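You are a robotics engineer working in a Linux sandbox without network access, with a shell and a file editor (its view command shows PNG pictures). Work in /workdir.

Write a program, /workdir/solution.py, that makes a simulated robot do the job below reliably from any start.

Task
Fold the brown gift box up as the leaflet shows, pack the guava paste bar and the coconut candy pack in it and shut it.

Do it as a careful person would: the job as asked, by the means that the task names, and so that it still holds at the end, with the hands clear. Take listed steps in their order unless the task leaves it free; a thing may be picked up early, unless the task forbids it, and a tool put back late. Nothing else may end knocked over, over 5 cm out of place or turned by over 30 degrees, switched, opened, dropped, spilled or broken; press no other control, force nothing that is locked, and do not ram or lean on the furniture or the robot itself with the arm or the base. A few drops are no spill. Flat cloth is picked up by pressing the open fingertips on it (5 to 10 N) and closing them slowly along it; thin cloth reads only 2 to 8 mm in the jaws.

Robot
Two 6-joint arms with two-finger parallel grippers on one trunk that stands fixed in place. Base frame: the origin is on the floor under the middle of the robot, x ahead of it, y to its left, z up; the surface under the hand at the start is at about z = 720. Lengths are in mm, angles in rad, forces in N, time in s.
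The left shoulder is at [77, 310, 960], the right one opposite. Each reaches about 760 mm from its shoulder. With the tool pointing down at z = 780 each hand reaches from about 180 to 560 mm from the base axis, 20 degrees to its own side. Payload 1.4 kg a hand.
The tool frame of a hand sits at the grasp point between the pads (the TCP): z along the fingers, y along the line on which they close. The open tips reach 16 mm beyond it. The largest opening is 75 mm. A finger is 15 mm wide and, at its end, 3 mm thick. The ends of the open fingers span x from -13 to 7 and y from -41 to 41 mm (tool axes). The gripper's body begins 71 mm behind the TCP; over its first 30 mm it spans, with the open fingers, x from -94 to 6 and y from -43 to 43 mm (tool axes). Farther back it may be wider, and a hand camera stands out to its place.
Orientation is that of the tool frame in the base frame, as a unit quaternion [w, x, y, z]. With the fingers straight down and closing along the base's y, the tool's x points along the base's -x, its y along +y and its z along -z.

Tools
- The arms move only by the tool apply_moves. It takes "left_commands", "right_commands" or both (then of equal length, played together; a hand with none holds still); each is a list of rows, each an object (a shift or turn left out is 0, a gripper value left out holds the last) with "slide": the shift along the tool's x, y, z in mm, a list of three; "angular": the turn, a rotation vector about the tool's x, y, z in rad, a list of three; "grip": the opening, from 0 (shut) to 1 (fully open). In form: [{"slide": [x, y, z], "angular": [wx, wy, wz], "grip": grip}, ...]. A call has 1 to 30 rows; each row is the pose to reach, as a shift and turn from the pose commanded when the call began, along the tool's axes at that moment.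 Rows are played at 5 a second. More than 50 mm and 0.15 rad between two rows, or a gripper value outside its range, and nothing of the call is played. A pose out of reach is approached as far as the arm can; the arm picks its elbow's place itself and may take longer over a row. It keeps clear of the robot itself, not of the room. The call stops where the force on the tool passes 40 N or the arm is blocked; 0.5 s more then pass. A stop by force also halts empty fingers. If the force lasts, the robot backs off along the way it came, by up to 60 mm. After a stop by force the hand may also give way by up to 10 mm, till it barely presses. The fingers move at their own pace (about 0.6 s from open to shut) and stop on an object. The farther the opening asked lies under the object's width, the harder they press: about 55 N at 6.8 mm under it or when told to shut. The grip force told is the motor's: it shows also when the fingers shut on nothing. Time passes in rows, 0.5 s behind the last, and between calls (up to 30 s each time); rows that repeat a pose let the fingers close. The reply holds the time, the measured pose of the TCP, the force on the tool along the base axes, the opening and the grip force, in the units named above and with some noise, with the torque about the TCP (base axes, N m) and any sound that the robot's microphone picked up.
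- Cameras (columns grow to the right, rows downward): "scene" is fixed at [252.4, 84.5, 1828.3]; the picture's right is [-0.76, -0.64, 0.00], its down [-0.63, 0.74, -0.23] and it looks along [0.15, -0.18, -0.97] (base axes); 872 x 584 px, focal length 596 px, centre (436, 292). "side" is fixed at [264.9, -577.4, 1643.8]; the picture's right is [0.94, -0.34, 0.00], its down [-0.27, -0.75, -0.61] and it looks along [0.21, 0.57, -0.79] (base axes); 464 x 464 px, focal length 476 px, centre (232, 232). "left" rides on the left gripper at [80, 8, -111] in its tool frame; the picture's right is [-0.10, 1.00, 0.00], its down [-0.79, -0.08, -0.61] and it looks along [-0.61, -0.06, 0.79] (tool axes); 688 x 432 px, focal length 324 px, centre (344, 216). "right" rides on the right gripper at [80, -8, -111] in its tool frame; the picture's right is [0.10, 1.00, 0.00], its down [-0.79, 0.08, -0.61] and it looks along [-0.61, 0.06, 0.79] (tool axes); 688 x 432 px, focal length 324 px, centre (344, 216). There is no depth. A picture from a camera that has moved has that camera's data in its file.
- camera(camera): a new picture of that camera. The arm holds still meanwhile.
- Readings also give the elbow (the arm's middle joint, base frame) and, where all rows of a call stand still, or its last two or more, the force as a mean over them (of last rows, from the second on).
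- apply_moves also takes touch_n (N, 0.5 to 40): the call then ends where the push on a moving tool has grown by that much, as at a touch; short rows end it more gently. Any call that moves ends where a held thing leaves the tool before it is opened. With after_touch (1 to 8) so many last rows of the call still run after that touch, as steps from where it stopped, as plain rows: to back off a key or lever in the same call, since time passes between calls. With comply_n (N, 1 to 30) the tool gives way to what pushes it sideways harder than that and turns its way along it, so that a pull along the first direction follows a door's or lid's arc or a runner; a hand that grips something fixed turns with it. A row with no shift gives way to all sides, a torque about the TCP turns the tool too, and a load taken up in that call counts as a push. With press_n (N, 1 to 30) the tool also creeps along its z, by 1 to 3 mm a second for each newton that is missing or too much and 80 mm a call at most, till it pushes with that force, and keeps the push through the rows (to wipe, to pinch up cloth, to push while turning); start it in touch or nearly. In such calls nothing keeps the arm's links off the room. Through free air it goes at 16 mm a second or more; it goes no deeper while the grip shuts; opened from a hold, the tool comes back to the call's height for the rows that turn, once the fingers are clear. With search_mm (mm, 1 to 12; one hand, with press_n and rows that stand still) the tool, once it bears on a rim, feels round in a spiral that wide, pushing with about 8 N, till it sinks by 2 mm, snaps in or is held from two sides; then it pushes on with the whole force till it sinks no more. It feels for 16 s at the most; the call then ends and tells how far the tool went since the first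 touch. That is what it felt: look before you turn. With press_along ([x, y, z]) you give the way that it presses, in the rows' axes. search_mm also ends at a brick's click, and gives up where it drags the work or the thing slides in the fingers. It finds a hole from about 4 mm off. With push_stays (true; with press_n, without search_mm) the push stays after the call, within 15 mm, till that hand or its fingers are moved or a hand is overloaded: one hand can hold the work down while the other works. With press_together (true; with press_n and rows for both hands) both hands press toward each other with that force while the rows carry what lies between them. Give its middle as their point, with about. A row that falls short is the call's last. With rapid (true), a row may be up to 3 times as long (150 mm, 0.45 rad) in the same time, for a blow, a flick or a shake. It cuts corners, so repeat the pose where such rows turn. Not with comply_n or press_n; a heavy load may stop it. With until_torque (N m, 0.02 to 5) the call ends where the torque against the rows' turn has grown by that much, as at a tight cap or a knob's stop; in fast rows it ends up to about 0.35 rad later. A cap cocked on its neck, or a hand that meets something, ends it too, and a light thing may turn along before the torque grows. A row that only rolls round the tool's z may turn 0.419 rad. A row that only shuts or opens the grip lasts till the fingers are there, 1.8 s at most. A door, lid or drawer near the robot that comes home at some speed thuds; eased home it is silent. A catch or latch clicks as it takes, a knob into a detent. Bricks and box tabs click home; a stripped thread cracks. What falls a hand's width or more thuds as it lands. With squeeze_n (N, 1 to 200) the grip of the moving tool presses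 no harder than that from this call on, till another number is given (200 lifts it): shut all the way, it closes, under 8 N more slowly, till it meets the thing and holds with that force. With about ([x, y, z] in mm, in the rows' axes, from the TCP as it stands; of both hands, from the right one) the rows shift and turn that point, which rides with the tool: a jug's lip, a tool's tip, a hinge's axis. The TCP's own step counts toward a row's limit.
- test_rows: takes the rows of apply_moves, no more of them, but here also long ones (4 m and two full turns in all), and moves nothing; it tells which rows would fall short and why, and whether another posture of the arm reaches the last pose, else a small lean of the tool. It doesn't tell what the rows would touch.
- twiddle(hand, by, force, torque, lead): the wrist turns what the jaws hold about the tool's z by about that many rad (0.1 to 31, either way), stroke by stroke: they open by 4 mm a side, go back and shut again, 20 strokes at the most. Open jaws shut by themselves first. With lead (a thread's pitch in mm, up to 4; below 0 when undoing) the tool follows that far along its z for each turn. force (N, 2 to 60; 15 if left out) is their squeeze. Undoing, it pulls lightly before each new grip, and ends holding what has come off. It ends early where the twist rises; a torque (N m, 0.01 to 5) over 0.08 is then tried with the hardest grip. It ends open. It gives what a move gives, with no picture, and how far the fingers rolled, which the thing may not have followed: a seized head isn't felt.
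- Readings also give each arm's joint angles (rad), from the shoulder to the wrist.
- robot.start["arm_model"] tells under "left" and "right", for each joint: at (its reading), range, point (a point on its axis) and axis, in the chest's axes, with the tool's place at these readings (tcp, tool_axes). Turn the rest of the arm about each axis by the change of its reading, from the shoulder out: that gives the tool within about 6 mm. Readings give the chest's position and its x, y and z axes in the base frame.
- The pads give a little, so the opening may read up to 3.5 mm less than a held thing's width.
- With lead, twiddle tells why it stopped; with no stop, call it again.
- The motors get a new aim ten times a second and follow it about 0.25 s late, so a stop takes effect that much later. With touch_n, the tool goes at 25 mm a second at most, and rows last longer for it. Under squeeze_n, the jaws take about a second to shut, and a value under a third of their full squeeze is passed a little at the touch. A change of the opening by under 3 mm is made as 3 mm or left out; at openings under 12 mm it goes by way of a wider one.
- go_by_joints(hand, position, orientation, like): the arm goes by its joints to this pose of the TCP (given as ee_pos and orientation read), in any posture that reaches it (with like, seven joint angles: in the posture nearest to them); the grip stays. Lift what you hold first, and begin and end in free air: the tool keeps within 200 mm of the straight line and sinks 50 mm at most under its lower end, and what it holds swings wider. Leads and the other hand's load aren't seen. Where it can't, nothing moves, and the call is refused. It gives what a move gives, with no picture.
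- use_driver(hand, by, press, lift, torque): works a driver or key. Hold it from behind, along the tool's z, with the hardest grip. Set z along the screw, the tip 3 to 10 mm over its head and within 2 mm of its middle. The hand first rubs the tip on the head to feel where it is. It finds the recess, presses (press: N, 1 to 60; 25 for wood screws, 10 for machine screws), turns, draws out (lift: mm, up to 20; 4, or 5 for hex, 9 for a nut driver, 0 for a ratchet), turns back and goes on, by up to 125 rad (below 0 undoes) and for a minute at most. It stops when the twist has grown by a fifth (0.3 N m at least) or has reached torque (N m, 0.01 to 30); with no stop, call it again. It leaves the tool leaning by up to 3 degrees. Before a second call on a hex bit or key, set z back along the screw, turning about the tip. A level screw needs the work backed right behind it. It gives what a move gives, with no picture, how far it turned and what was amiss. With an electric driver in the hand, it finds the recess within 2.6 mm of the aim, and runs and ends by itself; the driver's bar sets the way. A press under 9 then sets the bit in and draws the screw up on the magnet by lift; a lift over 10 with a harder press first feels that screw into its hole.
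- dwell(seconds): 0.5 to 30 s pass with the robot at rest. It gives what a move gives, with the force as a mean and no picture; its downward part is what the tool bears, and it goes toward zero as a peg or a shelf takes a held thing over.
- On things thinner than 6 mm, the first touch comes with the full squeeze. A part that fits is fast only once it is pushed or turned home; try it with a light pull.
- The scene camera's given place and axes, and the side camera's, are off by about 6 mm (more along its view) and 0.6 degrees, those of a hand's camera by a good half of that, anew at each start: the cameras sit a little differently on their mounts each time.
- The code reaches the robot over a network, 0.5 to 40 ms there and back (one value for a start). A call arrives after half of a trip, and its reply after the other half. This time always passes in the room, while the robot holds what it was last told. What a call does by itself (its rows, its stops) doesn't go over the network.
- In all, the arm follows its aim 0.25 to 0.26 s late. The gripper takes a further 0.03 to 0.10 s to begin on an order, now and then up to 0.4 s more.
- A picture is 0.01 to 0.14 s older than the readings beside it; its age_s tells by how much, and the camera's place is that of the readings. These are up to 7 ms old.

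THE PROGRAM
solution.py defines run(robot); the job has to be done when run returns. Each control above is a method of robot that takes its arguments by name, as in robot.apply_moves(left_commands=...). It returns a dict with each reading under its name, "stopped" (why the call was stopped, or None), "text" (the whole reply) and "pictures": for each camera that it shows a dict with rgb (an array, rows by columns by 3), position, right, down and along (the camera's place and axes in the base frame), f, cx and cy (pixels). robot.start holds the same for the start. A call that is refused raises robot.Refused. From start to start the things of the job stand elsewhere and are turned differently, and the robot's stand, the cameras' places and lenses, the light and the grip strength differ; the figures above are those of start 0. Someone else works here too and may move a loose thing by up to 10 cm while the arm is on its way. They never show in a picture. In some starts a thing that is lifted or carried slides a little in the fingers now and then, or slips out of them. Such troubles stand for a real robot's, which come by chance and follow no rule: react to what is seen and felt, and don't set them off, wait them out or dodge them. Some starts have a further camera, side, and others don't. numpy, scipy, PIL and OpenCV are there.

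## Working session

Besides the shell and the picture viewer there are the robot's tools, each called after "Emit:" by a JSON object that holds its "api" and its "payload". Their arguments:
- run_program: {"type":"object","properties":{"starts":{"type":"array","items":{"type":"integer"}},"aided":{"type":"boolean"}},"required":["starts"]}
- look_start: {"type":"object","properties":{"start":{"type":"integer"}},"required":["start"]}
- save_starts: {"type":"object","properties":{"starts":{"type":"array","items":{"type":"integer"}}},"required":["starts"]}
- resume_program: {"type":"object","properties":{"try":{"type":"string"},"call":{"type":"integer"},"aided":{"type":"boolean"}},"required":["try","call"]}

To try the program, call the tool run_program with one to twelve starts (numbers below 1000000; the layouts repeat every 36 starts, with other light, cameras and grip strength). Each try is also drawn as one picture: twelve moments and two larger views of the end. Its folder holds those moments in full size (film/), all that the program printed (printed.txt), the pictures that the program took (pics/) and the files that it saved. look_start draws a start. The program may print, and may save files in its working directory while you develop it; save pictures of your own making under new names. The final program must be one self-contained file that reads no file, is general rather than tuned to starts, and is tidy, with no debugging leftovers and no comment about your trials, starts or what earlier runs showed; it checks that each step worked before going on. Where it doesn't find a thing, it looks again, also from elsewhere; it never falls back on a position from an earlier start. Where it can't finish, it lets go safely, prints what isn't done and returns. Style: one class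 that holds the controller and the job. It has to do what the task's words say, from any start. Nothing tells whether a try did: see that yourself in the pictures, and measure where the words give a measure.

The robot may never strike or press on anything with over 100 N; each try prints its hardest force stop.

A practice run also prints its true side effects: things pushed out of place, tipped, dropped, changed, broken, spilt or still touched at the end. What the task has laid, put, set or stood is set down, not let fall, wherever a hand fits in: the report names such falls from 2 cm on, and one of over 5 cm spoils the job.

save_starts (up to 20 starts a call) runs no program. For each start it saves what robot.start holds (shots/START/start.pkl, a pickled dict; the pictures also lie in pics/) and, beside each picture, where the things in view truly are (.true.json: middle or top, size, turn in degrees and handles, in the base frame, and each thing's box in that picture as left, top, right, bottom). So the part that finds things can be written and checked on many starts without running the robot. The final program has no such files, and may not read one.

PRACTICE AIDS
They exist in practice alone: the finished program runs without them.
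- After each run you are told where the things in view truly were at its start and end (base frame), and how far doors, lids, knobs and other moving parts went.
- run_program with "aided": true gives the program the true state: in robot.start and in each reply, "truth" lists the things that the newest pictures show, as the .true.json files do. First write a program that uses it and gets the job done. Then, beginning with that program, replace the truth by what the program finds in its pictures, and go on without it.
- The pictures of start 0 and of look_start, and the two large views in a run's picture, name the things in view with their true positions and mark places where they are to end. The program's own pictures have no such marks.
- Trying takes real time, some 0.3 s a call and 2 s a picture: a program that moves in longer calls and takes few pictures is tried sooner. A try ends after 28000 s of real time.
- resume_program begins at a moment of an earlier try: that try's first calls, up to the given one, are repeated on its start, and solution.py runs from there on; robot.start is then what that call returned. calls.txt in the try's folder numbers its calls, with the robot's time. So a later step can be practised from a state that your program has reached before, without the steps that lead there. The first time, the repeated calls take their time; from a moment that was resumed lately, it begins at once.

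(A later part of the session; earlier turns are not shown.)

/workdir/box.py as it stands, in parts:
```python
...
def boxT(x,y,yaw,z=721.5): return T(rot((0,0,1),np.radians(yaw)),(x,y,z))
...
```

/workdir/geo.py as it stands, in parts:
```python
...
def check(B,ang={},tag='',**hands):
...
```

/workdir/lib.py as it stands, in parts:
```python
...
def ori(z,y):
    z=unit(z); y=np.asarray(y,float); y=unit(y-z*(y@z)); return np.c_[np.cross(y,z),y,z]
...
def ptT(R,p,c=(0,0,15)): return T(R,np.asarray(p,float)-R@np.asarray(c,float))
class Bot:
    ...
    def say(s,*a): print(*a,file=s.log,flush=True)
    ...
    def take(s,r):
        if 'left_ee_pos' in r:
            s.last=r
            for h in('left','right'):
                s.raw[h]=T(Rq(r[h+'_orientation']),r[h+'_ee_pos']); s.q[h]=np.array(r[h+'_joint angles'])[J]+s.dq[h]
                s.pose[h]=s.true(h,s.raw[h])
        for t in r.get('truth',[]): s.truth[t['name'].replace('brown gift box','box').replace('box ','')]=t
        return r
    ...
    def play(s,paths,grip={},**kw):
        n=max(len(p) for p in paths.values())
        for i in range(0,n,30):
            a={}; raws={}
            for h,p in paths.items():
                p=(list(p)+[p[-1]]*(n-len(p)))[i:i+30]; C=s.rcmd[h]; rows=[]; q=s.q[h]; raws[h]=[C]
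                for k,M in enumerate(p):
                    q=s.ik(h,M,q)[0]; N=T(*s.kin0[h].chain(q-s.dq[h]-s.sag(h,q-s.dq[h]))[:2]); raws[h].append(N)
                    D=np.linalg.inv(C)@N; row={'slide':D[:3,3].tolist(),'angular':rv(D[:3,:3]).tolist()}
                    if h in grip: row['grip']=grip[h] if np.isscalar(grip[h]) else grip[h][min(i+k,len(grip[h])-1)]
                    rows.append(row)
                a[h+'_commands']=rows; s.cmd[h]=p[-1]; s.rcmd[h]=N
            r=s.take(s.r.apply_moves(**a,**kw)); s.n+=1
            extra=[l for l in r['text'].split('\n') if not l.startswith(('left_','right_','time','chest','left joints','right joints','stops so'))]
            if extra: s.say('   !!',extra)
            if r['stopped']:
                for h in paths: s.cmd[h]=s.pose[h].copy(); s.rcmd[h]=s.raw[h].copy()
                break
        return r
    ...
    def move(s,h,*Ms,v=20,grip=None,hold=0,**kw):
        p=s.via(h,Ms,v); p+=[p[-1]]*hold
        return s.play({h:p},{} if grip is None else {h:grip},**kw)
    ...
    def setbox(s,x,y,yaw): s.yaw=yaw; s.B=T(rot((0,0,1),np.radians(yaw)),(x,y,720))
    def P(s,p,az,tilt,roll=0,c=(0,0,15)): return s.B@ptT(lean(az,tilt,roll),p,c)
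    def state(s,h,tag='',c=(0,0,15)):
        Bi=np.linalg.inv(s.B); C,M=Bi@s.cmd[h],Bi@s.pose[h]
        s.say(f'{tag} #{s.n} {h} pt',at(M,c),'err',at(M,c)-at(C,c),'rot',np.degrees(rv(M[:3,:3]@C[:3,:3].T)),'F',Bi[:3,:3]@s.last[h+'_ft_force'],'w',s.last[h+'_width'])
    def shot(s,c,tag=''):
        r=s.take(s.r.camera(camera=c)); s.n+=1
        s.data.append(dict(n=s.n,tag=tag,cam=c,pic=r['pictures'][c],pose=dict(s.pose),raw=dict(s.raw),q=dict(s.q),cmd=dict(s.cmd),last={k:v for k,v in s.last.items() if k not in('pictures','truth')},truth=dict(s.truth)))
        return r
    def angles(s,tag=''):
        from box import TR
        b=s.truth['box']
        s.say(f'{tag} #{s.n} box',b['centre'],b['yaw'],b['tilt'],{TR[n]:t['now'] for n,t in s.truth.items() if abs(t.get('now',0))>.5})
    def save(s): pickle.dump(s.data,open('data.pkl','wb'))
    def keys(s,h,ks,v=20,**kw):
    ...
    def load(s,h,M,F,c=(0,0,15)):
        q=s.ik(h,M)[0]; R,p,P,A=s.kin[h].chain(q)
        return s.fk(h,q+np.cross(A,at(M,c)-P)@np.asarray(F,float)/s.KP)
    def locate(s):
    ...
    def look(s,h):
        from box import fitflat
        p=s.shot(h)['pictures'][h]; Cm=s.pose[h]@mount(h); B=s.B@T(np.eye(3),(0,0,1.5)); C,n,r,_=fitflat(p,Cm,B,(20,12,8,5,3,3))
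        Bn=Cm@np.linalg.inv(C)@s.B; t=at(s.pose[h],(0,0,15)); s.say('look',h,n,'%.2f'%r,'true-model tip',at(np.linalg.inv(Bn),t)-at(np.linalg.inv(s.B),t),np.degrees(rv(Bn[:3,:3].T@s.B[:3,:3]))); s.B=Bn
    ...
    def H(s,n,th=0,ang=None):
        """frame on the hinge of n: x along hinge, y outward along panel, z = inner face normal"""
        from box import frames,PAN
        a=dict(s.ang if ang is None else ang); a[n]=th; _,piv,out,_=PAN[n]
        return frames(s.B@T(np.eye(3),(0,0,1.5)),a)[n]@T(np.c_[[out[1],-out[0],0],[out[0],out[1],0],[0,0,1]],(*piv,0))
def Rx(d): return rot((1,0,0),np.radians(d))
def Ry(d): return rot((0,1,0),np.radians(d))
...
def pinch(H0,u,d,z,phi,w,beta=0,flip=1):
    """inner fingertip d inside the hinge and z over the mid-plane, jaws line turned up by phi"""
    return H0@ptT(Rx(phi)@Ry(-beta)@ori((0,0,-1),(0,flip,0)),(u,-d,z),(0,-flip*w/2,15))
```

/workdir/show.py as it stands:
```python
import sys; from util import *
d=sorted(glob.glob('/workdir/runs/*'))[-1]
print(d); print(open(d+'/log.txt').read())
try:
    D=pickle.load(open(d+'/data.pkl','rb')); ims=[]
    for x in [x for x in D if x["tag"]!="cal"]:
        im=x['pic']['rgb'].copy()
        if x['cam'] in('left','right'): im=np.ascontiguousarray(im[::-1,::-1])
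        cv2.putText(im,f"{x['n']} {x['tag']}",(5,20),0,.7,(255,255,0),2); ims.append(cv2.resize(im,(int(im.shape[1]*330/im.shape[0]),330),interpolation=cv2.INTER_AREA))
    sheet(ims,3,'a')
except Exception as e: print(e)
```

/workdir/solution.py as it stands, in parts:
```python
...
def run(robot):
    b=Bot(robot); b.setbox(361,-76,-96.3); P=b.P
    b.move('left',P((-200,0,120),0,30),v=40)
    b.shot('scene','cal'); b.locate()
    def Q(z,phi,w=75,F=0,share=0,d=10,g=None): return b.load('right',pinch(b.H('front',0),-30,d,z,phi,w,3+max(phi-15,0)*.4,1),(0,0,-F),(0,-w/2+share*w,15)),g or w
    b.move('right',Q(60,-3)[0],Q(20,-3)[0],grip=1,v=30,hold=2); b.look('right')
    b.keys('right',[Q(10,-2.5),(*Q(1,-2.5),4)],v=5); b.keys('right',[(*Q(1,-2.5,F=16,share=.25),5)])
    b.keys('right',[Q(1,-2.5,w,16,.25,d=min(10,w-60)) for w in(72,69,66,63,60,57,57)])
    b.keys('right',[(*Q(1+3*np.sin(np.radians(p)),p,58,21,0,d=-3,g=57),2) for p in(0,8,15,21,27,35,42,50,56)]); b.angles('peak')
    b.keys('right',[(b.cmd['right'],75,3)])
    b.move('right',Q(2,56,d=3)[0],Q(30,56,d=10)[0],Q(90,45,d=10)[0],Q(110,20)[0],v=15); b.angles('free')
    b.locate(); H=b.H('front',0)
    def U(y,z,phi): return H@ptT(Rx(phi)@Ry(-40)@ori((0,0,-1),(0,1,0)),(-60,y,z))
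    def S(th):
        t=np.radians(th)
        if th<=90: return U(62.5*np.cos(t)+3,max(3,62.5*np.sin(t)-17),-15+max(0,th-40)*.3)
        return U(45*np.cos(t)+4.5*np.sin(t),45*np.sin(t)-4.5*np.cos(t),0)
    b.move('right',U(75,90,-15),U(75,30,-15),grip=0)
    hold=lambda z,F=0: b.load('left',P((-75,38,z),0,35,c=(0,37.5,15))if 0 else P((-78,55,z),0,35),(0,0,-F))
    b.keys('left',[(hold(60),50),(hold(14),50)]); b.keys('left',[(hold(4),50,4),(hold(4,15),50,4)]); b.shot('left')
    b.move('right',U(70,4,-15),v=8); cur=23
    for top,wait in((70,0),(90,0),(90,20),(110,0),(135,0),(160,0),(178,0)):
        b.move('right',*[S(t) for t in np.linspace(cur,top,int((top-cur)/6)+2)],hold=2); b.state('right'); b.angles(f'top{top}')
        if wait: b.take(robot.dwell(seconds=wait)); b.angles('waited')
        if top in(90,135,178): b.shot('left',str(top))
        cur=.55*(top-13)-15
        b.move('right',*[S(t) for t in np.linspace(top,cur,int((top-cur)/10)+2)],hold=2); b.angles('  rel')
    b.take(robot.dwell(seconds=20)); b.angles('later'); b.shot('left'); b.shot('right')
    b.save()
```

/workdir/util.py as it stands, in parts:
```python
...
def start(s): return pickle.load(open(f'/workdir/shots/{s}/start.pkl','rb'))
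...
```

Emit:
{"api": "run_program", "payload": {"starts": [15], "aided": true}}

```text
start 15: the program ran to its end; ended at 121 s after 37 calls; force stops 0; side effects: sweets box is still touched; sweets box left back ear is still touched; picture: runs/019_start15/film.png
truly, at the start (base frame, mm): brown gift box middle [361.0, -76.0, 721.0], turned -96.0 degrees; guava paste bar middle [310.0, 324.0, 730.0], turned -55.0 degrees; brown gift box inside top [365.0, -77.0, 723.0], turned -96.0 degrees; coconut candy pack middle [317.0, -425.0, 729.0], turned -29.0 degrees; brown gift box left wall top middle [378.0, 78.0, 721.0], turned to -0.0 degrees (shut 90.0, open 0.0); brown gift box left front ear middle [292.0, 40.0, 721.0], turned to -0.0 degrees (shut 90.0, open 0.0); brown gift box left inner wall middle [382.0, 111.0, 721.0], turned to -0.0 degrees (shut 90.0, open 0.0); brown gift box left outer wall middle [374.0, 43.0, 721.0], turned to -0.0 degrees (shut 90.0, open 0.0); brown gift box right outer wall middle [347.0, -195.0, 721.0], turned to -0.0 degrees (shut 90.0, open 0.0); brown gift box right wall top middle [343.0, -230.0, 721.0], turned to -0.0 degrees (shut 90.0, open 0.0); brown gift box right inner wall middle [340.0, -264.0, 721.0], turned to -0.0 degrees (shut 90.0, open 0.0); brown gift box left back ear middle [454.0, 22.0, 721.0], turned to 0.0 degrees (shut 90.0, open 0.0); brown gift box right front ear middle [268.0, -174.0, 721.0], turned to -0.0 degrees (shut 90.0, open 0.0); brown gift box right back ear middle [430.0, -192.0, 721.0], turned to 0.0 degrees (shut 90.0, open 0.0); brown gift box front wall middle [279.0, -67.0, 721.0], turned to 0.0 degrees (shut 90.0, open 0.0); brown gift box back wall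 middle [443.0, -85.0, 721.0], turned to -0.0 degrees (shut 90.0, open 0.0)
truly, at the end (base frame, mm): brown gift box middle [365.0, -75.0, 722.0], turned -97.0 degrees; guava paste bar middle [310.0, 324.0, 730.0], turned -55.0 degrees; brown gift box inside top [369.0, -75.0, 723.0], turned -97.0 degrees; coconut candy pack middle [317.0, -425.0, 729.0], turned -29.0 degrees; brown gift box left back ear middle [458.0, 23.0, 721.0], turned to 0.0 degrees (shut 90.0, open 0.0); brown gift box left outer wall middle [379.0, 44.0, 722.0], turned to 0.1 degrees (shut 90.0, open 0.0); brown gift box left wall top middle [383.0, 79.0, 722.0], turned to -0.0 degrees (shut 90.0, open 0.0); brown gift box back wall middle [448.0, -84.0, 721.0], turned to -0.0 degrees (shut 90.0, open 0.0); brown gift box left lid wing middle [540.0, 6.0, 722.0], turned to 0.0 degrees (shut 90.0, open 0.0); brown gift box left inner wall middle [386.0, 113.0, 722.0], turned to -0.0 degrees (shut 90.0, open 0.0); brown gift box right front ear middle [274.0, -173.0, 733.0], turned to 0.0 degrees (shut 90.0, open 0.0); brown gift box front wall middle [285.0, -66.0, 734.0], turned to 23.4 degrees (shut 90.0, open 0.0); brown gift box left front ear middle [299.0, 41.0, 733.0], turned to 0.0 degrees (shut 90.0, open 0.0); brown gift box lid middle [528.0, -94.0, 721.0], turned to 0.0 degrees (shut 90.0, open 0.0); brown gift box right outer wall middle [351.0, -194.0, 722.0], turned to 0.0 degrees (shut 90.0, open 0.0); brown gift box right wall top middle [347.0, -229.0, 722.0], turned to -0.0 degrees (shut 90.0, open 0.0)
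truly, parts that move: brown gift box left wall top turns from 90 (shut) to 0 (open) degrees: -0 at the start, -0 to -0 on the way, -0 at the end; brown gift box left front ear turns from 90 (shut) to 0 (open) degrees: -0 at the start, -0 to -0 on the way, 0 at the end; brown gift box left inner wall turns from 90 (shut) to 0 (open) degrees: -0 at the start, -0 to -0 on the way, -0 at the end; brown gift box left outer wall turns from 90 (shut) to 0 (open) degrees: -0 at the start, -0 to 0.1 on the way, 0.1 at the end; brown gift box right outer wall turns from 90 (shut) to 0 (open) degrees: -0 at the start, -0 to -0 on the way, 0 at the end; brown gift box right wall top turns from 90 (shut) to 0 (open) degrees: -0 at the start, -0 to -0 on the way, -0 at the end; brown gift box right inner wall turns from 90 (shut) to 0 (open) degrees: -0 at the start, -0 to -0 on the way, -0 at the end; brown gift box left back ear turns from 90 (shut) to 0 (open) degrees: 0 at the start, 0 to 0 on the way, 0 at the end
```

```bash
cd /workdir; python3 show.py | cut -c1-200
```

```text
/workdir/runs/019_start15
look right 89 0.20 true-model tip [ 1.7 -0.9 -0.8] [-0.5  0.8  0.1]
peak #8 box [362.0, -76.0, 721.0] -96.0 0 {'front': 55.5}
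free #10 box [365.0, -75.0, 722.0] -97.0 0 {'front': 23.4}
   IK? right [ 228.4 -129.4  822.6] [0.76, -0.41, 2.95, -0.09, 1.3, -0.68]
   !! ["right hand out of reach, approached as far as the arm can: row 9 (row 9: the arm would meet the robot's body; short by 9.0 mm and 0.105 rad)"]
   IK? right [ 229.7 -129.6  756.1] [0.76, 0.21, 3.06, -0.82, 1.3, -0.68]
   IK? right [ 242.8 -131.1  740. ] [0.7, 0.39, 3.02, -0.95, 1.26, -0.74]
 #16 right pt [ 53.7 -69.  103.6] err [-6.3  6.9 60.3] rot [-3.6 -4.3  0.2] F [ 1.3 -1.   0.4] w 0.0
top70 #16 box [365.0, -75.0, 722.0] -97.0 0 {'front': 23.4}
   IK? right [ 254.9 -132.5  758.4] [0.63, 0.2, 2.97, -0.68, 1.21, -0.78]
  rel #17 box [365.0, -75.0, 722.0] -97.0 0 {'front': 23.4}
   IK? right [ 240.4 -130.8  735.6] [0.71, 0.44, 3.03, -1.01, 1.27, -0.73]
 #18 right pt [ 54.2 -47.3 106.2] err [-5.8  7.2 59.2] rot [-3.5 -4.3  0. ] F [-0.2  0.1 -0.2] w 0.0
top90 #18 box [365.0, -75.0, 722.0] -97.0 0 {'front': 23.4}
   IK? right [ 256.6 -132.7  760.1] [0.62, 0.18, 2.96, -0.64, 1.2, -0.79]
  rel #20 box [365.0, -75.0, 722.0] -97.0 0 {'front': 23.4}
   IK? right [ 244.8 -131.3  744.3] [0.69, 0.34, 3.02, -0.9, 1.25, -0.74]
 #21 right pt [ 54.6 -47.5 107. ] err [-5.4  7.  60. ] rot [-3.7 -4.2  0.1] F [ 0.3 -1.  -0.1] w 0.0
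top90 #21 box [365.0, -75.0, 722.0] -97.0 0 {'front': 23.4}
waited #21 box [365.0, -75.0, 722.0] -97.0 0 {'front': 23.4}
   IK? right [ 256.6 -132.7  760.1] [0.62, 0.18, 2.96, -0.64, 1.2, -0.79]
  rel #23 box [365.0, -75.0, 722.0] -97.0 0 {'front': 23.4}
   IK? right [ 244.8 -131.3  744.3] [0.69, 0.34, 3.02, -0.9, 1.25, -0.74]
 #24 right pt [ 54.  -33.8 104.5] err [-6.   6.5 59.1] rot [-3.8 -4.3  0.2] F [ 0.9 -1.3  0.3] w 0.0
top110 #24 box [365.0, -75.0, 722.0] -97.0 0 {'front': 23.4}
   IK? right [ 258.3 -132.9  761.6] [0.61, 0.17, 2.95, -0.61, 1.18, -0.8]
  rel #25 box [365.0, -75.0, 722.0] -97.0 0 {'front': 23.4}
   IK? right [ 251.3 -132.1  754.4] [0.66, 0.24, 3.0, -0.77, 1.24, -0.77]
 #26 right pt [ 54.9 -18.   94.4] err [-5.1  4.9 57.9] rot [-3.9 -4.5  0.3] F [ 0.2 -1.5  0.1] w 0.0
top135 #26 box [365.0, -75.0, 722.0] -97.0 0 {'front': 23.4}
  rel #28 box [365.0, -75.0, 722.0] -97.0 0 {'front': 23.4}
 #29 right pt [55.6 -6.2 79.1] err [-4.4  4.6 57.9] rot [-3.6 -4.3  0.2] F [-0.3 -0.7  0.2] w 0.0
top160 #29 box [365.0, -75.0, 722.0] -97.0 0 {'front': 23.4}
  rel #30 box [365.0, -75.0, 722.0] -97.0 0 {'front': 23.4}
 #31 right pt [56.1 -1.1 66.5] err [-3.9  5.6 58.9] rot [-3.5 -4.3  0.1] F [ 0.  -1.2  0.7] w 0.0
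top178 #31 box [365.0, -75.0, 722.0] -97.0 0 {'front': 23.4}
  rel #33 box [365.0, -75.0, 722.0] -97.0 0 {'front': 23.4}
later #33 box [365.0, -75.0, 722.0] -97.0 0 {'front': 23.4}
```

```bash
cd /workdir; python3 - <<'E'
s=open('lib.py').read()
s=s.replace("            if r['stopped']:","            if r['stopped'] or 'out of reach' in r['text']:")
open('lib.py','w').write(s)
s=open('solution.py').read()
s=s.replace("Rx(phi)@Ry(-40)@ori((0,0,-1),(0,1,0)),(-60,y,z))","Rx(phi)@Ry(-10)@ori((0,0,-1),(0,1,0)),(-60,y,z),(0,37.5,15))")
s=s.replace("62.5*np.cos(t)+3,max(3,62.5*np.sin(t)-17),-15+max(0,th-40)*.3)","62.5*np.cos(t)+1.5*np.sin(t)-4*max(0,1-th/70),max(5,62.5*np.sin(t)-17),0)")
s=s.replace("U(45*np.cos(t)+4.5*np.sin(t),45*np.sin(t)-4.5*np.cos(t),0)","U(45*np.cos(t)+1.5*np.sin(t),45*np.sin(t)-1.5*np.cos(t),0)")
s=s.replace("U(75,90,-15),U(75,30,-15),grip=0","U(68,90,0),U(68,50,0),grip=1").replace("U(70,4,-15)","U(66,7,0)").replace("P((-78,55,z),0,35)","P((-80,50,z),0,35)")
open('solution.py','w').write(s)
E
cat > t.py <<'E'
from geo import *
class R: start=start(15)
import os; os.chdir('/tmp'); b=Bot(R); b.setbox(365,-75,-96.6); b.ang={}; H=b.H('front',0)
def U(y,z,phi): return H@ptT(Rx(phi)@Ry(-10)@ori((0,0,-1),(0,1,0)),(-60,y,z),(0,37.5,15))
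for y,z in((68,90),(66,7),(0,45),(-45,3)): check(boxT(365,-75,-96.6),{},'',left=(b.P((-80,50,4),0,35),50),right=(U(y,z,0),75))
E
python3 t.py
```

```text
 | left lim 0.93 j5 [413.  78. 969.] low 44 near  | right lim 0.72 j5 [ 271. -120. 1071.] low 161 near  | gap 70
 | left lim 0.93 j5 [413.  78. 969.] low 44 near  | right lim 0.62 j5 [ 273. -120.  988.] low 78 near  | gap 47
 | left lim 0.93 j5 [413.  78. 969.] low 44 near  | right lim 0.88 j5 [ 339. -125. 1026.] low 116 near  | gap 32
 | left lim 0.93 j5 [413.  78. 969.] low 44 near  | right lim 1.04 j5 [ 384. -130.  984.] low 74 near  | gap 30
```

Emit:
{"api": "run_program", "payload": {"starts": [15], "aided": true}}

```text
start 15: the program ran to its end; ended at 121 s after 37 calls; force stops 0; side effects: sweets box left back ear is still touched; sweets box left side is still touched; picture: runs/020_start15/film.png
truly, at the start (base frame, mm): brown gift box middle [361.0, -76.0, 721.0], turned -96.0 degrees; guava paste bar middle [310.0, 324.0, 730.0], turned -55.0 degrees; brown gift box inside top [365.0, -77.0, 723.0], turned -96.0 degrees; coconut candy pack middle [317.0, -425.0, 729.0], turned -29.0 degrees; brown gift box left wall top middle [378.0, 78.0, 721.0], turned to -0.0 degrees (shut 90.0, open 0.0); brown gift box left front ear middle [292.0, 40.0, 721.0], turned to -0.0 degrees (shut 90.0, open 0.0); brown gift box left inner wall middle [382.0, 111.0, 721.0], turned to -0.0 degrees (shut 90.0, open 0.0); brown gift box left outer wall middle [374.0, 43.0, 721.0], turned to -0.0 degrees (shut 90.0, open 0.0); brown gift box right outer wall middle [347.0, -195.0, 721.0], turned to -0.0 degrees (shut 90.0, open 0.0); brown gift box right wall top middle [343.0, -230.0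, 721.0], turned to -0.0 degrees (shut 90.0, open 0.0); brown gift box right inner wall middle [340.0, -264.0, 721.0], turned to -0.0 degrees (shut 90.0, open 0.0); brown gift box left back ear middle [454.0, 22.0, 721.0], turned to 0.0 degrees (shut 90.0, open 0.0); brown gift box right front ear middle [268.0, -174.0, 721.0], turned to -0.0 degrees (shut 90.0, open 0.0); brown gift box right back ear middle [430.0, -192.0, 721.0], turned to 0.0 degrees (shut 90.0, open 0.0); brown gift box front wall middle [279.0, -67.0, 721.0], turned to 0.0 degrees (shut 90.0, open 0.0); brown gift box back wall middle [443.0, -85.0, 721.0], turned to -0.0 degrees (shut 90.0, open 0.0)
truly, at the end (base frame, mm): brown gift box middle [368.0, -81.0, 722.0], turned -92.0 degrees; guava paste bar middle [310.0, 324.0, 730.0], turned -55.0 degrees; brown gift box inside top [372.0, -81.0, 723.0], turned -92.0 degrees; coconut candy pack middle [317.0, -425.0, 729.0], turned -29.0 degrees; brown gift box left back ear middle [453.0, 23.0, 721.0], turned to 0.0 degrees (shut 90.0, open 0.0); brown gift box left outer wall middle [372.0, 39.0, 721.0], turned to 0.0 degrees (shut 90.0, open 0.0); brown gift box right front ear middle [284.0, -185.0, 733.0], turned to -0.0 degrees (shut 90.0, open 0.0); brown gift box front wall middle [288.0, -78.0, 734.0], turned to 23.2 degrees (shut 90.0, open 0.0); brown gift box left wall top middle [374.0, 74.0, 721.0], turned to 0.0 degrees (shut 90.0, open 0.0); brown gift box right outer wall middle [363.0, -201.0, 722.0], turned to -0.0 degrees (shut 90.0, open 0.0); brown gift box back wall middle [451.0, -84.0, 722.0], turned to -0.0 degrees (shut 90.0, open 0.0); brown gift box left inner wall middle [375.0, 108.0, 721.0], turned to -0.0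 degrees (shut 90.0, open 0.0); brown gift box left lid wing middle [536.0, 13.0, 722.0], turned to 1.4 degrees (shut 90.0, open 0.0); brown gift box right wall top middle [361.0, -236.0, 722.0], turned to -0.0 degrees (shut 90.0, open 0.0); brown gift box left front ear middle [293.0, 30.0, 733.0], turned to 0.0 degrees (shut 90.0, open 0.0); brown gift box right back ear middle [445.0, -192.0, 722.0], turned to -0.0 degrees (shut 90.0, open 0.0)
truly, parts that move: brown gift box left wall top turns from 90 (shut) to 0 (open) degrees: -0 at the start, -0 to -0 on the way, 0 at the end; brown gift box left front ear turns from 90 (shut) to 0 (open) degrees: -0 at the start, -0 to -0 on the way, 0 at the end; brown gift box left inner wall turns from 90 (shut) to 0 (open) degrees: -0 at the start, -0 to -0 on the way, -0 at the end; brown gift box left outer wall turns from 90 (shut) to 0 (open) degrees: -0 at the start, -0 to 1.3 on the way, 0 at the end; brown gift box right outer wall turns from 90 (shut) to 0 (open) degrees: -0 at the start, -0 to 0.1 on the way, -0 at the end; brown gift box right wall top turns from 90 (shut) to 0 (open) degrees: -0 at the start, -0 to -0 on the way, -0 at the end; brown gift box right inner wall turns from 90 (shut) to 0 (open) degrees: -0 at the start, -0 to -0 on the way, 0 at the end; brown gift box left back ear turns from 90 (shut) to 0 (open) degrees: 0 at the start, 0 to 1.3 on the way, 0 at the end
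```

```bash
cd /workdir; python3 show.py | cut -c1-200
```

```text
/workdir/runs/020_start15
look right 88 0.21 true-model tip [ 1.8 -1.  -1.2] [-0.6  0.9  0.1]
peak #8 box [362.0, -76.0, 721.0] -96.0 0 {'front': 55.4}
free #10 box [361.0, -76.0, 722.0] -97.0 0 {'front': 23.1}
 #16 right pt [ 65.8 -54.3  39.8] err [  5.8 -17.5  -3.4] rot [-3.5 -1.1 -0.1] F [ 0.3 -2.7  0.7] w 75.0
top70 #16 box [362.0, -77.0, 724.0] -95.0 2 {'outerL': 1.3, 'bearL': 1.3, 'front': 44.0, 'back': 0.8, 'wingL': 1.2}
  rel #17 box [362.0, -77.0, 722.0] -95.0 0 {'front': 23.7, 'wingL': 1.2}
 #18 right pt [ 71.  -40.9  43.5] err [ 11.  -25.4  -3.5] rot [-5.2 -1.9 -0.2] F [ 1.  -4.4 -0.5] w 75.0
top90 #18 box [368.0, -81.0, 723.0] -92.0 1 {'outerL': 0.8, 'bearL': 0.8, 'front': 49.5, 'wingL': 1.2}
  rel #20 box [368.0, -81.0, 722.0] -92.0 0 {'front': 23.6, 'wingL': 1.4}
 #21 right pt [ 60.9 -16.2  47.8] err [ 0.9 -0.7  0.8] rot [0.1 0.  0.1] F [-0.7 -0.8  0.6] w 75.0
top90 #21 box [368.0, -81.0, 722.0] -92.0 0 {'front': 23.6, 'wingL': 1.4}
waited #21 box [368.0, -81.0, 722.0] -92.0 0 {'front': 23.6, 'wingL': 1.4}
  rel #23 box [368.0, -81.0, 722.0] -92.0 0 {'front': 23.2, 'wingL': 1.4}
 #24 right pt [59.9 -0.5 45.3] err [-0.1 -0.4  1. ] rot [0.2 0.1 0. ] F [ 0.1 -1.1 -0.1] w 75.0
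top110 #24 box [368.0, -81.0, 722.0] -92.0 0 {'front': 23.2, 'wingL': 1.4}
  rel #25 box [368.0, -81.0, 722.0] -92.0 0 {'front': 23.2, 'wingL': 1.4}
 #26 right pt [60.6 15.7 35.4] err [ 0.6 -1.1  1.1] rot [-0.  -0.1 -0.1] F [ 0.8 -1.9 -0.3] w 75.0
top135 #26 box [368.0, -81.0, 722.0] -92.0 0 {'front': 23.2, 'wingL': 1.4}
  rel #28 box [368.0, -81.0, 722.0] -92.0 0 {'front': 23.2, 'wingL': 1.4}
 #29 right pt [61.4 26.2 19.4] err [ 1.4 -1.6  1.1] rot [-0.  -0.2 -0.2] F [ 0.4 -1.4  1.1] w 75.0
top160 #29 box [368.0, -81.0, 722.0] -92.0 0 {'front': 23.2, 'wingL': 1.4}
  rel #30 box [368.0, -81.0, 722.0] -92.0 0 {'front': 23.2, 'wingL': 1.4}
 #31 right pt [61.3 29.9  6.2] err [ 1.3 -1.   1.6] rot [ 0.  -0.1 -0.2] F [-0.9 -0.9  0. ] w 75.0
top178 #31 box [368.0, -81.0, 722.0] -92.0 0 {'front': 23.2, 'wingL': 1.4}
  rel #33 box [368.0, -81.0, 722.0] -92.0 0 {'front': 23.2, 'wingL': 1.4}
later #33 box [368.0, -81.0, 722.0] -92.0 0 {'front': 23.2, 'wingL': 1.4}
```

```bash
cd /workdir; cat > solution.py <<'E'
import sys; sys.path.insert(0,'/workdir')
from lib import *
def run(robot):
    b=Bot(robot); b.setbox(361,-76,-96.3); P=b.P
    b.move('left',P((-200,0,120),0,30),v=40)
    b.shot('scene','cal'); b.locate()
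    def Q(z,phi,w=75,F=0,share=0,d=10,g=None): return b.load('right',pinch(b.H('front',0),-30,d,z,phi,w,3+max(phi-15,0)*.4,1),(0,0,-F),(0,-w/2+share*w,15)),g or w
    b.move('right',Q(60,-3)[0],Q(20,-3)[0],grip=1,v=30,hold=2); b.look('right')
    b.keys('right',[Q(10,-2.5),(*Q(1,-2.5),4)],v=5); b.keys('right',[(*Q(1,-2.5,F=16,share=.25),5)])
    b.keys('right',[Q(1,-2.5,w,16,.25,d=min(10,w-60)) for w in(72,69,66,63,60,57,57)])
    b.keys('right',[(*Q(1+3*np.sin(np.radians(p)),p,58,21,0,d=-3,g=57),2) for p in(0,8,15,21,27,35,42,50,56)]); b.angles('peak')
    b.keys('right',[(b.cmd['right'],75,3)])
    b.move('right',Q(2,56,d=3)[0],Q(6,50,d=9)[0],Q(6,0,d=9)[0],v=15); b.angles('free')
    def G(th,phi,a=21,F=0,sq=0):
        m=np.radians(90-th+phi); w=min(a*np.tan(m)+3/np.cos(m),72); H=b.H('front',0); t=np.radians(th)
        M=H@ptT(Rx(phi)@Ry(-3-max(phi-15,0)*.4)@ori((0,0,-1),(0,1,0)),(-30,62.5*np.cos(t)+1.5*np.sin(t),62.5*np.sin(t)-1.5*np.cos(t)),(0,w/2,15-a))
        return b.load('right',M,(0,0,-F)),(0 if sq else w)
    def st(t): b.state('right',t); b.angles(); b.say('   g',b.last['right_grasp_force'])
    b.locate(); cur=23
    for top,wait in((90,0),(90,20),(110,0),(130,0),(148,0)):
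        b.keys('right',[(*G(t,0,F=6*min(1,(t-cur)/20)),2) for t in np.r_[np.arange(cur,85,8.)]]); st('mid')
        b.keys('right',[(*G(90,0,F=6,sq=1),6)],squeeze_n=25)
        if top>90: b.keys('right',[G(t,t-90,F=7,sq=1) for t in np.linspace(90,top,(top-90)//4)]+[(*G(top,top-90,F=7,sq=1),2)])
        st(f'top{top}'); b.shot('left',str(top))
        if wait: b.take(robot.dwell(seconds=wait)); b.angles('waited')
        if top>90: b.keys('right',[G(t,t-90,F=5,sq=1) for t in np.linspace(top,90,(top-90)//5)])
        lo=max(.55*(top-13)-10,25)
        b.keys('right',[(*G(t,0,F=2),2) for t in np.linspace(85,lo,6)],squeeze_n=200); b.keys('right',[(b.cmd['right'],75,3)]); b.angles('  rel')
        b.locate(); cur=min(b.ang['front'],80)
        b.keys('right',[(G(cur,0)[0],75,2)])
    b.take(robot.dwell(seconds=20)); b.angles('later'); b.shot('left')
    b.save()
E
```

```text
(no output)
```

Emit:
{"api": "run_program", "payload": {"starts": [15], "aided": true}}

```text
start 15: the program ran to its end; ended at 137 s after 49 calls; force stops 1, the hardest at 41 N; side effects: none; picture: runs/021_start15/film.png
truly, at the start (base frame, mm): brown gift box middle [361.0, -76.0, 721.0], turned -96.0 degrees; guava paste bar middle [310.0, 324.0, 730.0], turned -55.0 degrees; brown gift box inside top [365.0, -77.0, 723.0], turned -96.0 degrees; coconut candy pack middle [317.0, -425.0, 729.0], turned -29.0 degrees; brown gift box left wall top middle [378.0, 78.0, 721.0], turned to -0.0 degrees (shut 90.0, open 0.0); brown gift box left front ear middle [292.0, 40.0, 721.0], turned to -0.0 degrees (shut 90.0, open 0.0); brown gift box left inner wall middle [382.0, 111.0, 721.0], turned to -0.0 degrees (shut 90.0, open 0.0); brown gift box left outer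 wall middle [374.0, 43.0, 721.0], turned to -0.0 degrees (shut 90.0, open 0.0); brown gift box right outer wall middle [347.0, -195.0, 721.0], turned to -0.0 degrees (shut 90.0, open 0.0); brown gift box right wall top middle [343.0, -230.0, 721.0], turned to -0.0 degrees (shut 90.0, open 0.0); brown gift box right inner wall middle [340.0, -264.0, 721.0], turned to -0.0 degrees (shut 90.0, open 0.0); brown gift box left back ear middle [454.0, 22.0, 721.0], turned to 0.0 degrees (shut 90.0, open 0.0); brown gift box right front ear middle [268.0, -174.0, 721.0], turned to -0.0 degrees (shut 90.0, open 0.0); brown gift box right back ear middle [430.0, -192.0, 721.0], turned to 0.0 degrees (shut 90.0, open 0.0); brown gift box front wall middle [279.0, -67.0, 721.0], turned to 0.0 degrees (shut 90.0, open 0.0); brown gift box back wall middle [443.0, -85.0, 721.0], turned to -0.0 degrees (shut 90.0, open 0.0)
truly, at the end (base frame, mm): brown gift box middle [289.0, -91.0, 722.0], turned -82.0 degrees; guava paste bar middle [310.0, 324.0, 730.0], turned -55.0 degrees; brown gift box inside top [293.0, -91.0, 723.0], turned -82.0 degrees; coconut candy pack middle [317.0, -425.0, 729.0], turned -29.0 degrees; brown gift box front wall middle [231.0, -100.0, 752.0], turned to 76.0 degrees (shut 90.0, open 0.0); brown gift box right front ear middle [245.0, -206.0, 751.0], turned to -1.1 degrees (shut 90.0, open 0.0); brown gift box right outer wall middle [306.0, -210.0, 722.0], turned to 0.0 degrees (shut 90.0, open 0.0); brown gift box right wall top middle [311.0, -245.0, 722.0], turned to 0.1 degrees (shut 90.0, open 0.0); brown gift box right inner wall middle [315.0, -278.0, 722.0], turned to 0.0 degrees (shut 90.0, open 0.0); brown gift box back wall middle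 [371.0, -80.0, 722.0], turned to -0.0 degrees (shut 90.0, open 0.0); brown gift box right back ear middle [385.0, -187.0, 722.0], turned to 0.1 degrees (shut 90.0, open 0.0); brown gift box left front ear middle [216.0, 7.0, 751.0], turned to -1.1 degrees (shut 90.0, open 0.0); brown gift box left back ear middle [355.0, 26.0, 722.0], turned to 0.6 degrees (shut 90.0, open 0.0); brown gift box left lid wing middle [438.0, 31.0, 722.0], turned to 0.6 degrees (shut 90.0, open 0.0); brown gift box left outer wall middle [272.0, 27.0, 722.0], turned to 0.0 degrees (shut 90.0, open 0.0); brown gift box left inner wall middle [263.0, 96.0, 722.0], turned to -0.0 degrees (shut 90.0, open 0.0)
truly, parts that move: brown gift box left wall top turns from 90 (shut) to 0 (open) degrees: -0 at the start, -0 to -0 on the way, 0 at the end; brown gift box left front ear turns from 90 (shut) to 0 (open) degrees: -0 at the start, -10.8 to -0 on the way, -1.1 at the end; brown gift box left inner wall turns from 90 (shut) to 0 (open) degrees: -0 at the start, -0 to -0 on the way, -0 at the end; brown gift box left outer wall turns from 90 (shut) to 0 (open) degrees: -0 at the start, -0 to 0.9 on the way, 0 at the end; brown gift box right outer wall turns from 90 (shut) to 0 (open) degrees: -0 at the start, -0 to 1.2 on the way, 0 at the end; brown gift box right wall top turns from 90 (shut) to 0 (open) degrees: -0 at the start, -0.1 to 0.1 on the way, 0.1 at the end; brown gift box right inner wall turns from 90 (shut) to 0 (open) degrees: -0 at the start, -0 to -0 on the way, 0 at the end; brown gift box left back ear turns from 90 (shut) to 0 (open) degrees: 0 at the start, 0 to 0.6 on the way, 0.6 at the end
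```

```bash
cd /workdir; python3 show.py | cut -c1-200
```

```text
/workdir/runs/021_start15
look right 88 0.23 true-model tip [ 2.  -0.8 -0.8] [-0.6  0.9  0.1]
peak #8 box [362.0, -76.0, 721.0] -97.0 0 {'front': 54.9}
free #10 box [361.0, -77.0, 722.0] -96.0 0 {'front': 23.0}
   !! ['stopped in row 10 (right hand): the held thing left the tool; the commanded pose is now the measured one']
mid #11 right pt [ 24.1 -72.7  32.6] err [0. 0. 0.] rot [0. 0. 0.] F [-2.2  1.3  0.2] w 15.8
 #11 box [370.0, -75.0, 722.0] -97.0 1 {'front': 51.7}
   g 8.4
top90 #12 right pt [ 24.8 -47.7  42.9] err [-7.2  9.3  8.7] rot [ 2.   1.2 -0.4] F [-0.1  0.4  7.2] w 2.8
 #12 box [368.0, -75.0, 721.0] -97.0 0 {'front': 87.5}
   g 58.2
  rel #15 box [382.0, -78.0, 724.0] -93.0 2 {'front': 20.1, 'back': -0.6}
mid #17 right pt [ 32.5 -67.6  30.8] err [ 0.9 -4.3 -2.4] rot [-1.2  0.2 -0.2] F [ 0.5 -1.1  1. ] w 4.8
 #17 box [385.0, -75.0, 725.0] -87.0 3 {'outerL': 0.8, 'outerR': 0.8, 'front': 31.1}
   g 0.2
top90 #18 right pt [ 31.9 -61.3  30.2] err [ 0.3 -3.3 -3.2] rot [-0.9  0.3  0.1] F [ 1.3 -1.7 -0.2] w 0.0
 #18 box [385.0, -75.0, 725.0] -87.0 3 {'outerL': 0.8, 'outerR': 0.8, 'front': 31.1}
   g 25.4
waited #19 box [385.0, -75.0, 725.0] -87.0 3 {'outerL': 0.8, 'outerR': 0.8, 'front': 31.1}
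  rel #21 box [362.0, -80.0, 734.0] -92.0 13 {'outerL': 0.7, 'outerR': 0.8, 'front': 20.0, 'back': -0.6}
mid #23 right pt [ 32.5 -65.2  32.9] err [ 1.  -2.2 -1.2] rot [-0.6  0.  -0.4] F [ 1.  -1.6 -0.3] w 5.2
 #23 box [352.0, -82.0, 722.0] -89.0 0 {'front': 18.6}
   g 0.0
top110 #25 right pt [ 27.3 -33.8  23.6] err [ 0.6 -2.2 -2.7] rot [-0.8  0.1  0. ] F [ 0.1 -0.4  0.2] w 0.0
 #25 box [352.0, -82.0, 722.0] -89.0 0 {'front': 18.6}
   g 19.3
  rel #29 box [340.0, -83.0, 722.0] -91.0 0 {'front': 16.6}
mid #31 right pt [ 32.4 -68.6  32.7] err [ 1.1 -3.1 -1.8] rot [-1.  -0.2 -0.2] F [ 0.  -1.6  1. ] w 6.5
 #31 box [328.0, -86.0, 722.0] -88.0 0 {'front': 15.7}
   g 0.0
top130 #33 right pt [ 24.6 -12.7   7.8] err [ 0.3 -3.4 -2.3] rot [-0.8  0.3  0.3] F [ 1.  -1.9  0.8] w 0.0
 #33 box [328.0, -86.0, 722.0] -88.0 0 {'front': 15.7}
   g 4.1
  rel #37 box [328.0, -86.0, 722.0] -88.0 0 {'front': 15.7}
   !! ['stopped in row 14 (right hand): the held thing left the tool; the commanded pose is now the measured one']
mid #39 right pt [ 28.7 -72.9  37. ] err [0. 0. 0.] rot [0. 0. 0.] F [-0.5 -0.4  1.1] w 13.0
 #39 box [337.0, -86.0, 722.0] -88.0 0 {'front': 53.2}
   g 8.2
   IK? right [ 339.9 -114.1  717.5] [0.42, 1.37, 1.01, 1.55, 0.93, -1.36]
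   !! ['stopped in row 15 (right hand): the force on the tool passed its limit at 41 N (the readings are from after the stop); the commanded pose is now the measured one']
top148 #41 right pt [ 9.5  6.1 34.9] err [0. 0. 0.] rot [0. 0. 0.] F [ 1.5 -7.5  4.4] w 2.8
 #41 box [347.0, -69.0, 723.0] -90.0 1 {'fearL': -5.0, 'outerL': 0.6, 'bearL': 0.6, 'fearR': -5.0, 'front': 137.4, 'back': 1.3}
   g 23.8
   IK? right [ 338.5 -109.8  739.4] [0.42, 1.31, 1.05, 1.57, 0.91, -1.3]
   !! ['right hand out of reach, approached as far as the arm can: row 3 (row 3: joint 4 at its end (1 is at the shoulder); short by 6.0 mm and 0.035 rad)']
  rel #45 box [289.0, -91.0, 722.0] -82.0 0 {'fearL': -1.1, 'bearL': 0.6, 'fearR': -1.1, 'front': 76.0, 'wingL': 0.6}
   !! ["right hand out of reach, approached as far as the arm can: row 1 (row 1: the arm would meet the robot's body; short by 13.0 mm and 0.052 rad)"]
later #46 box [289.0, -91.0, 722.0] -82.0 0 {'fearL': -1.1, 'bearL': 0.6, 'fearR': -1.1, 'front': 76.0, 'wingL': 0.6}
```

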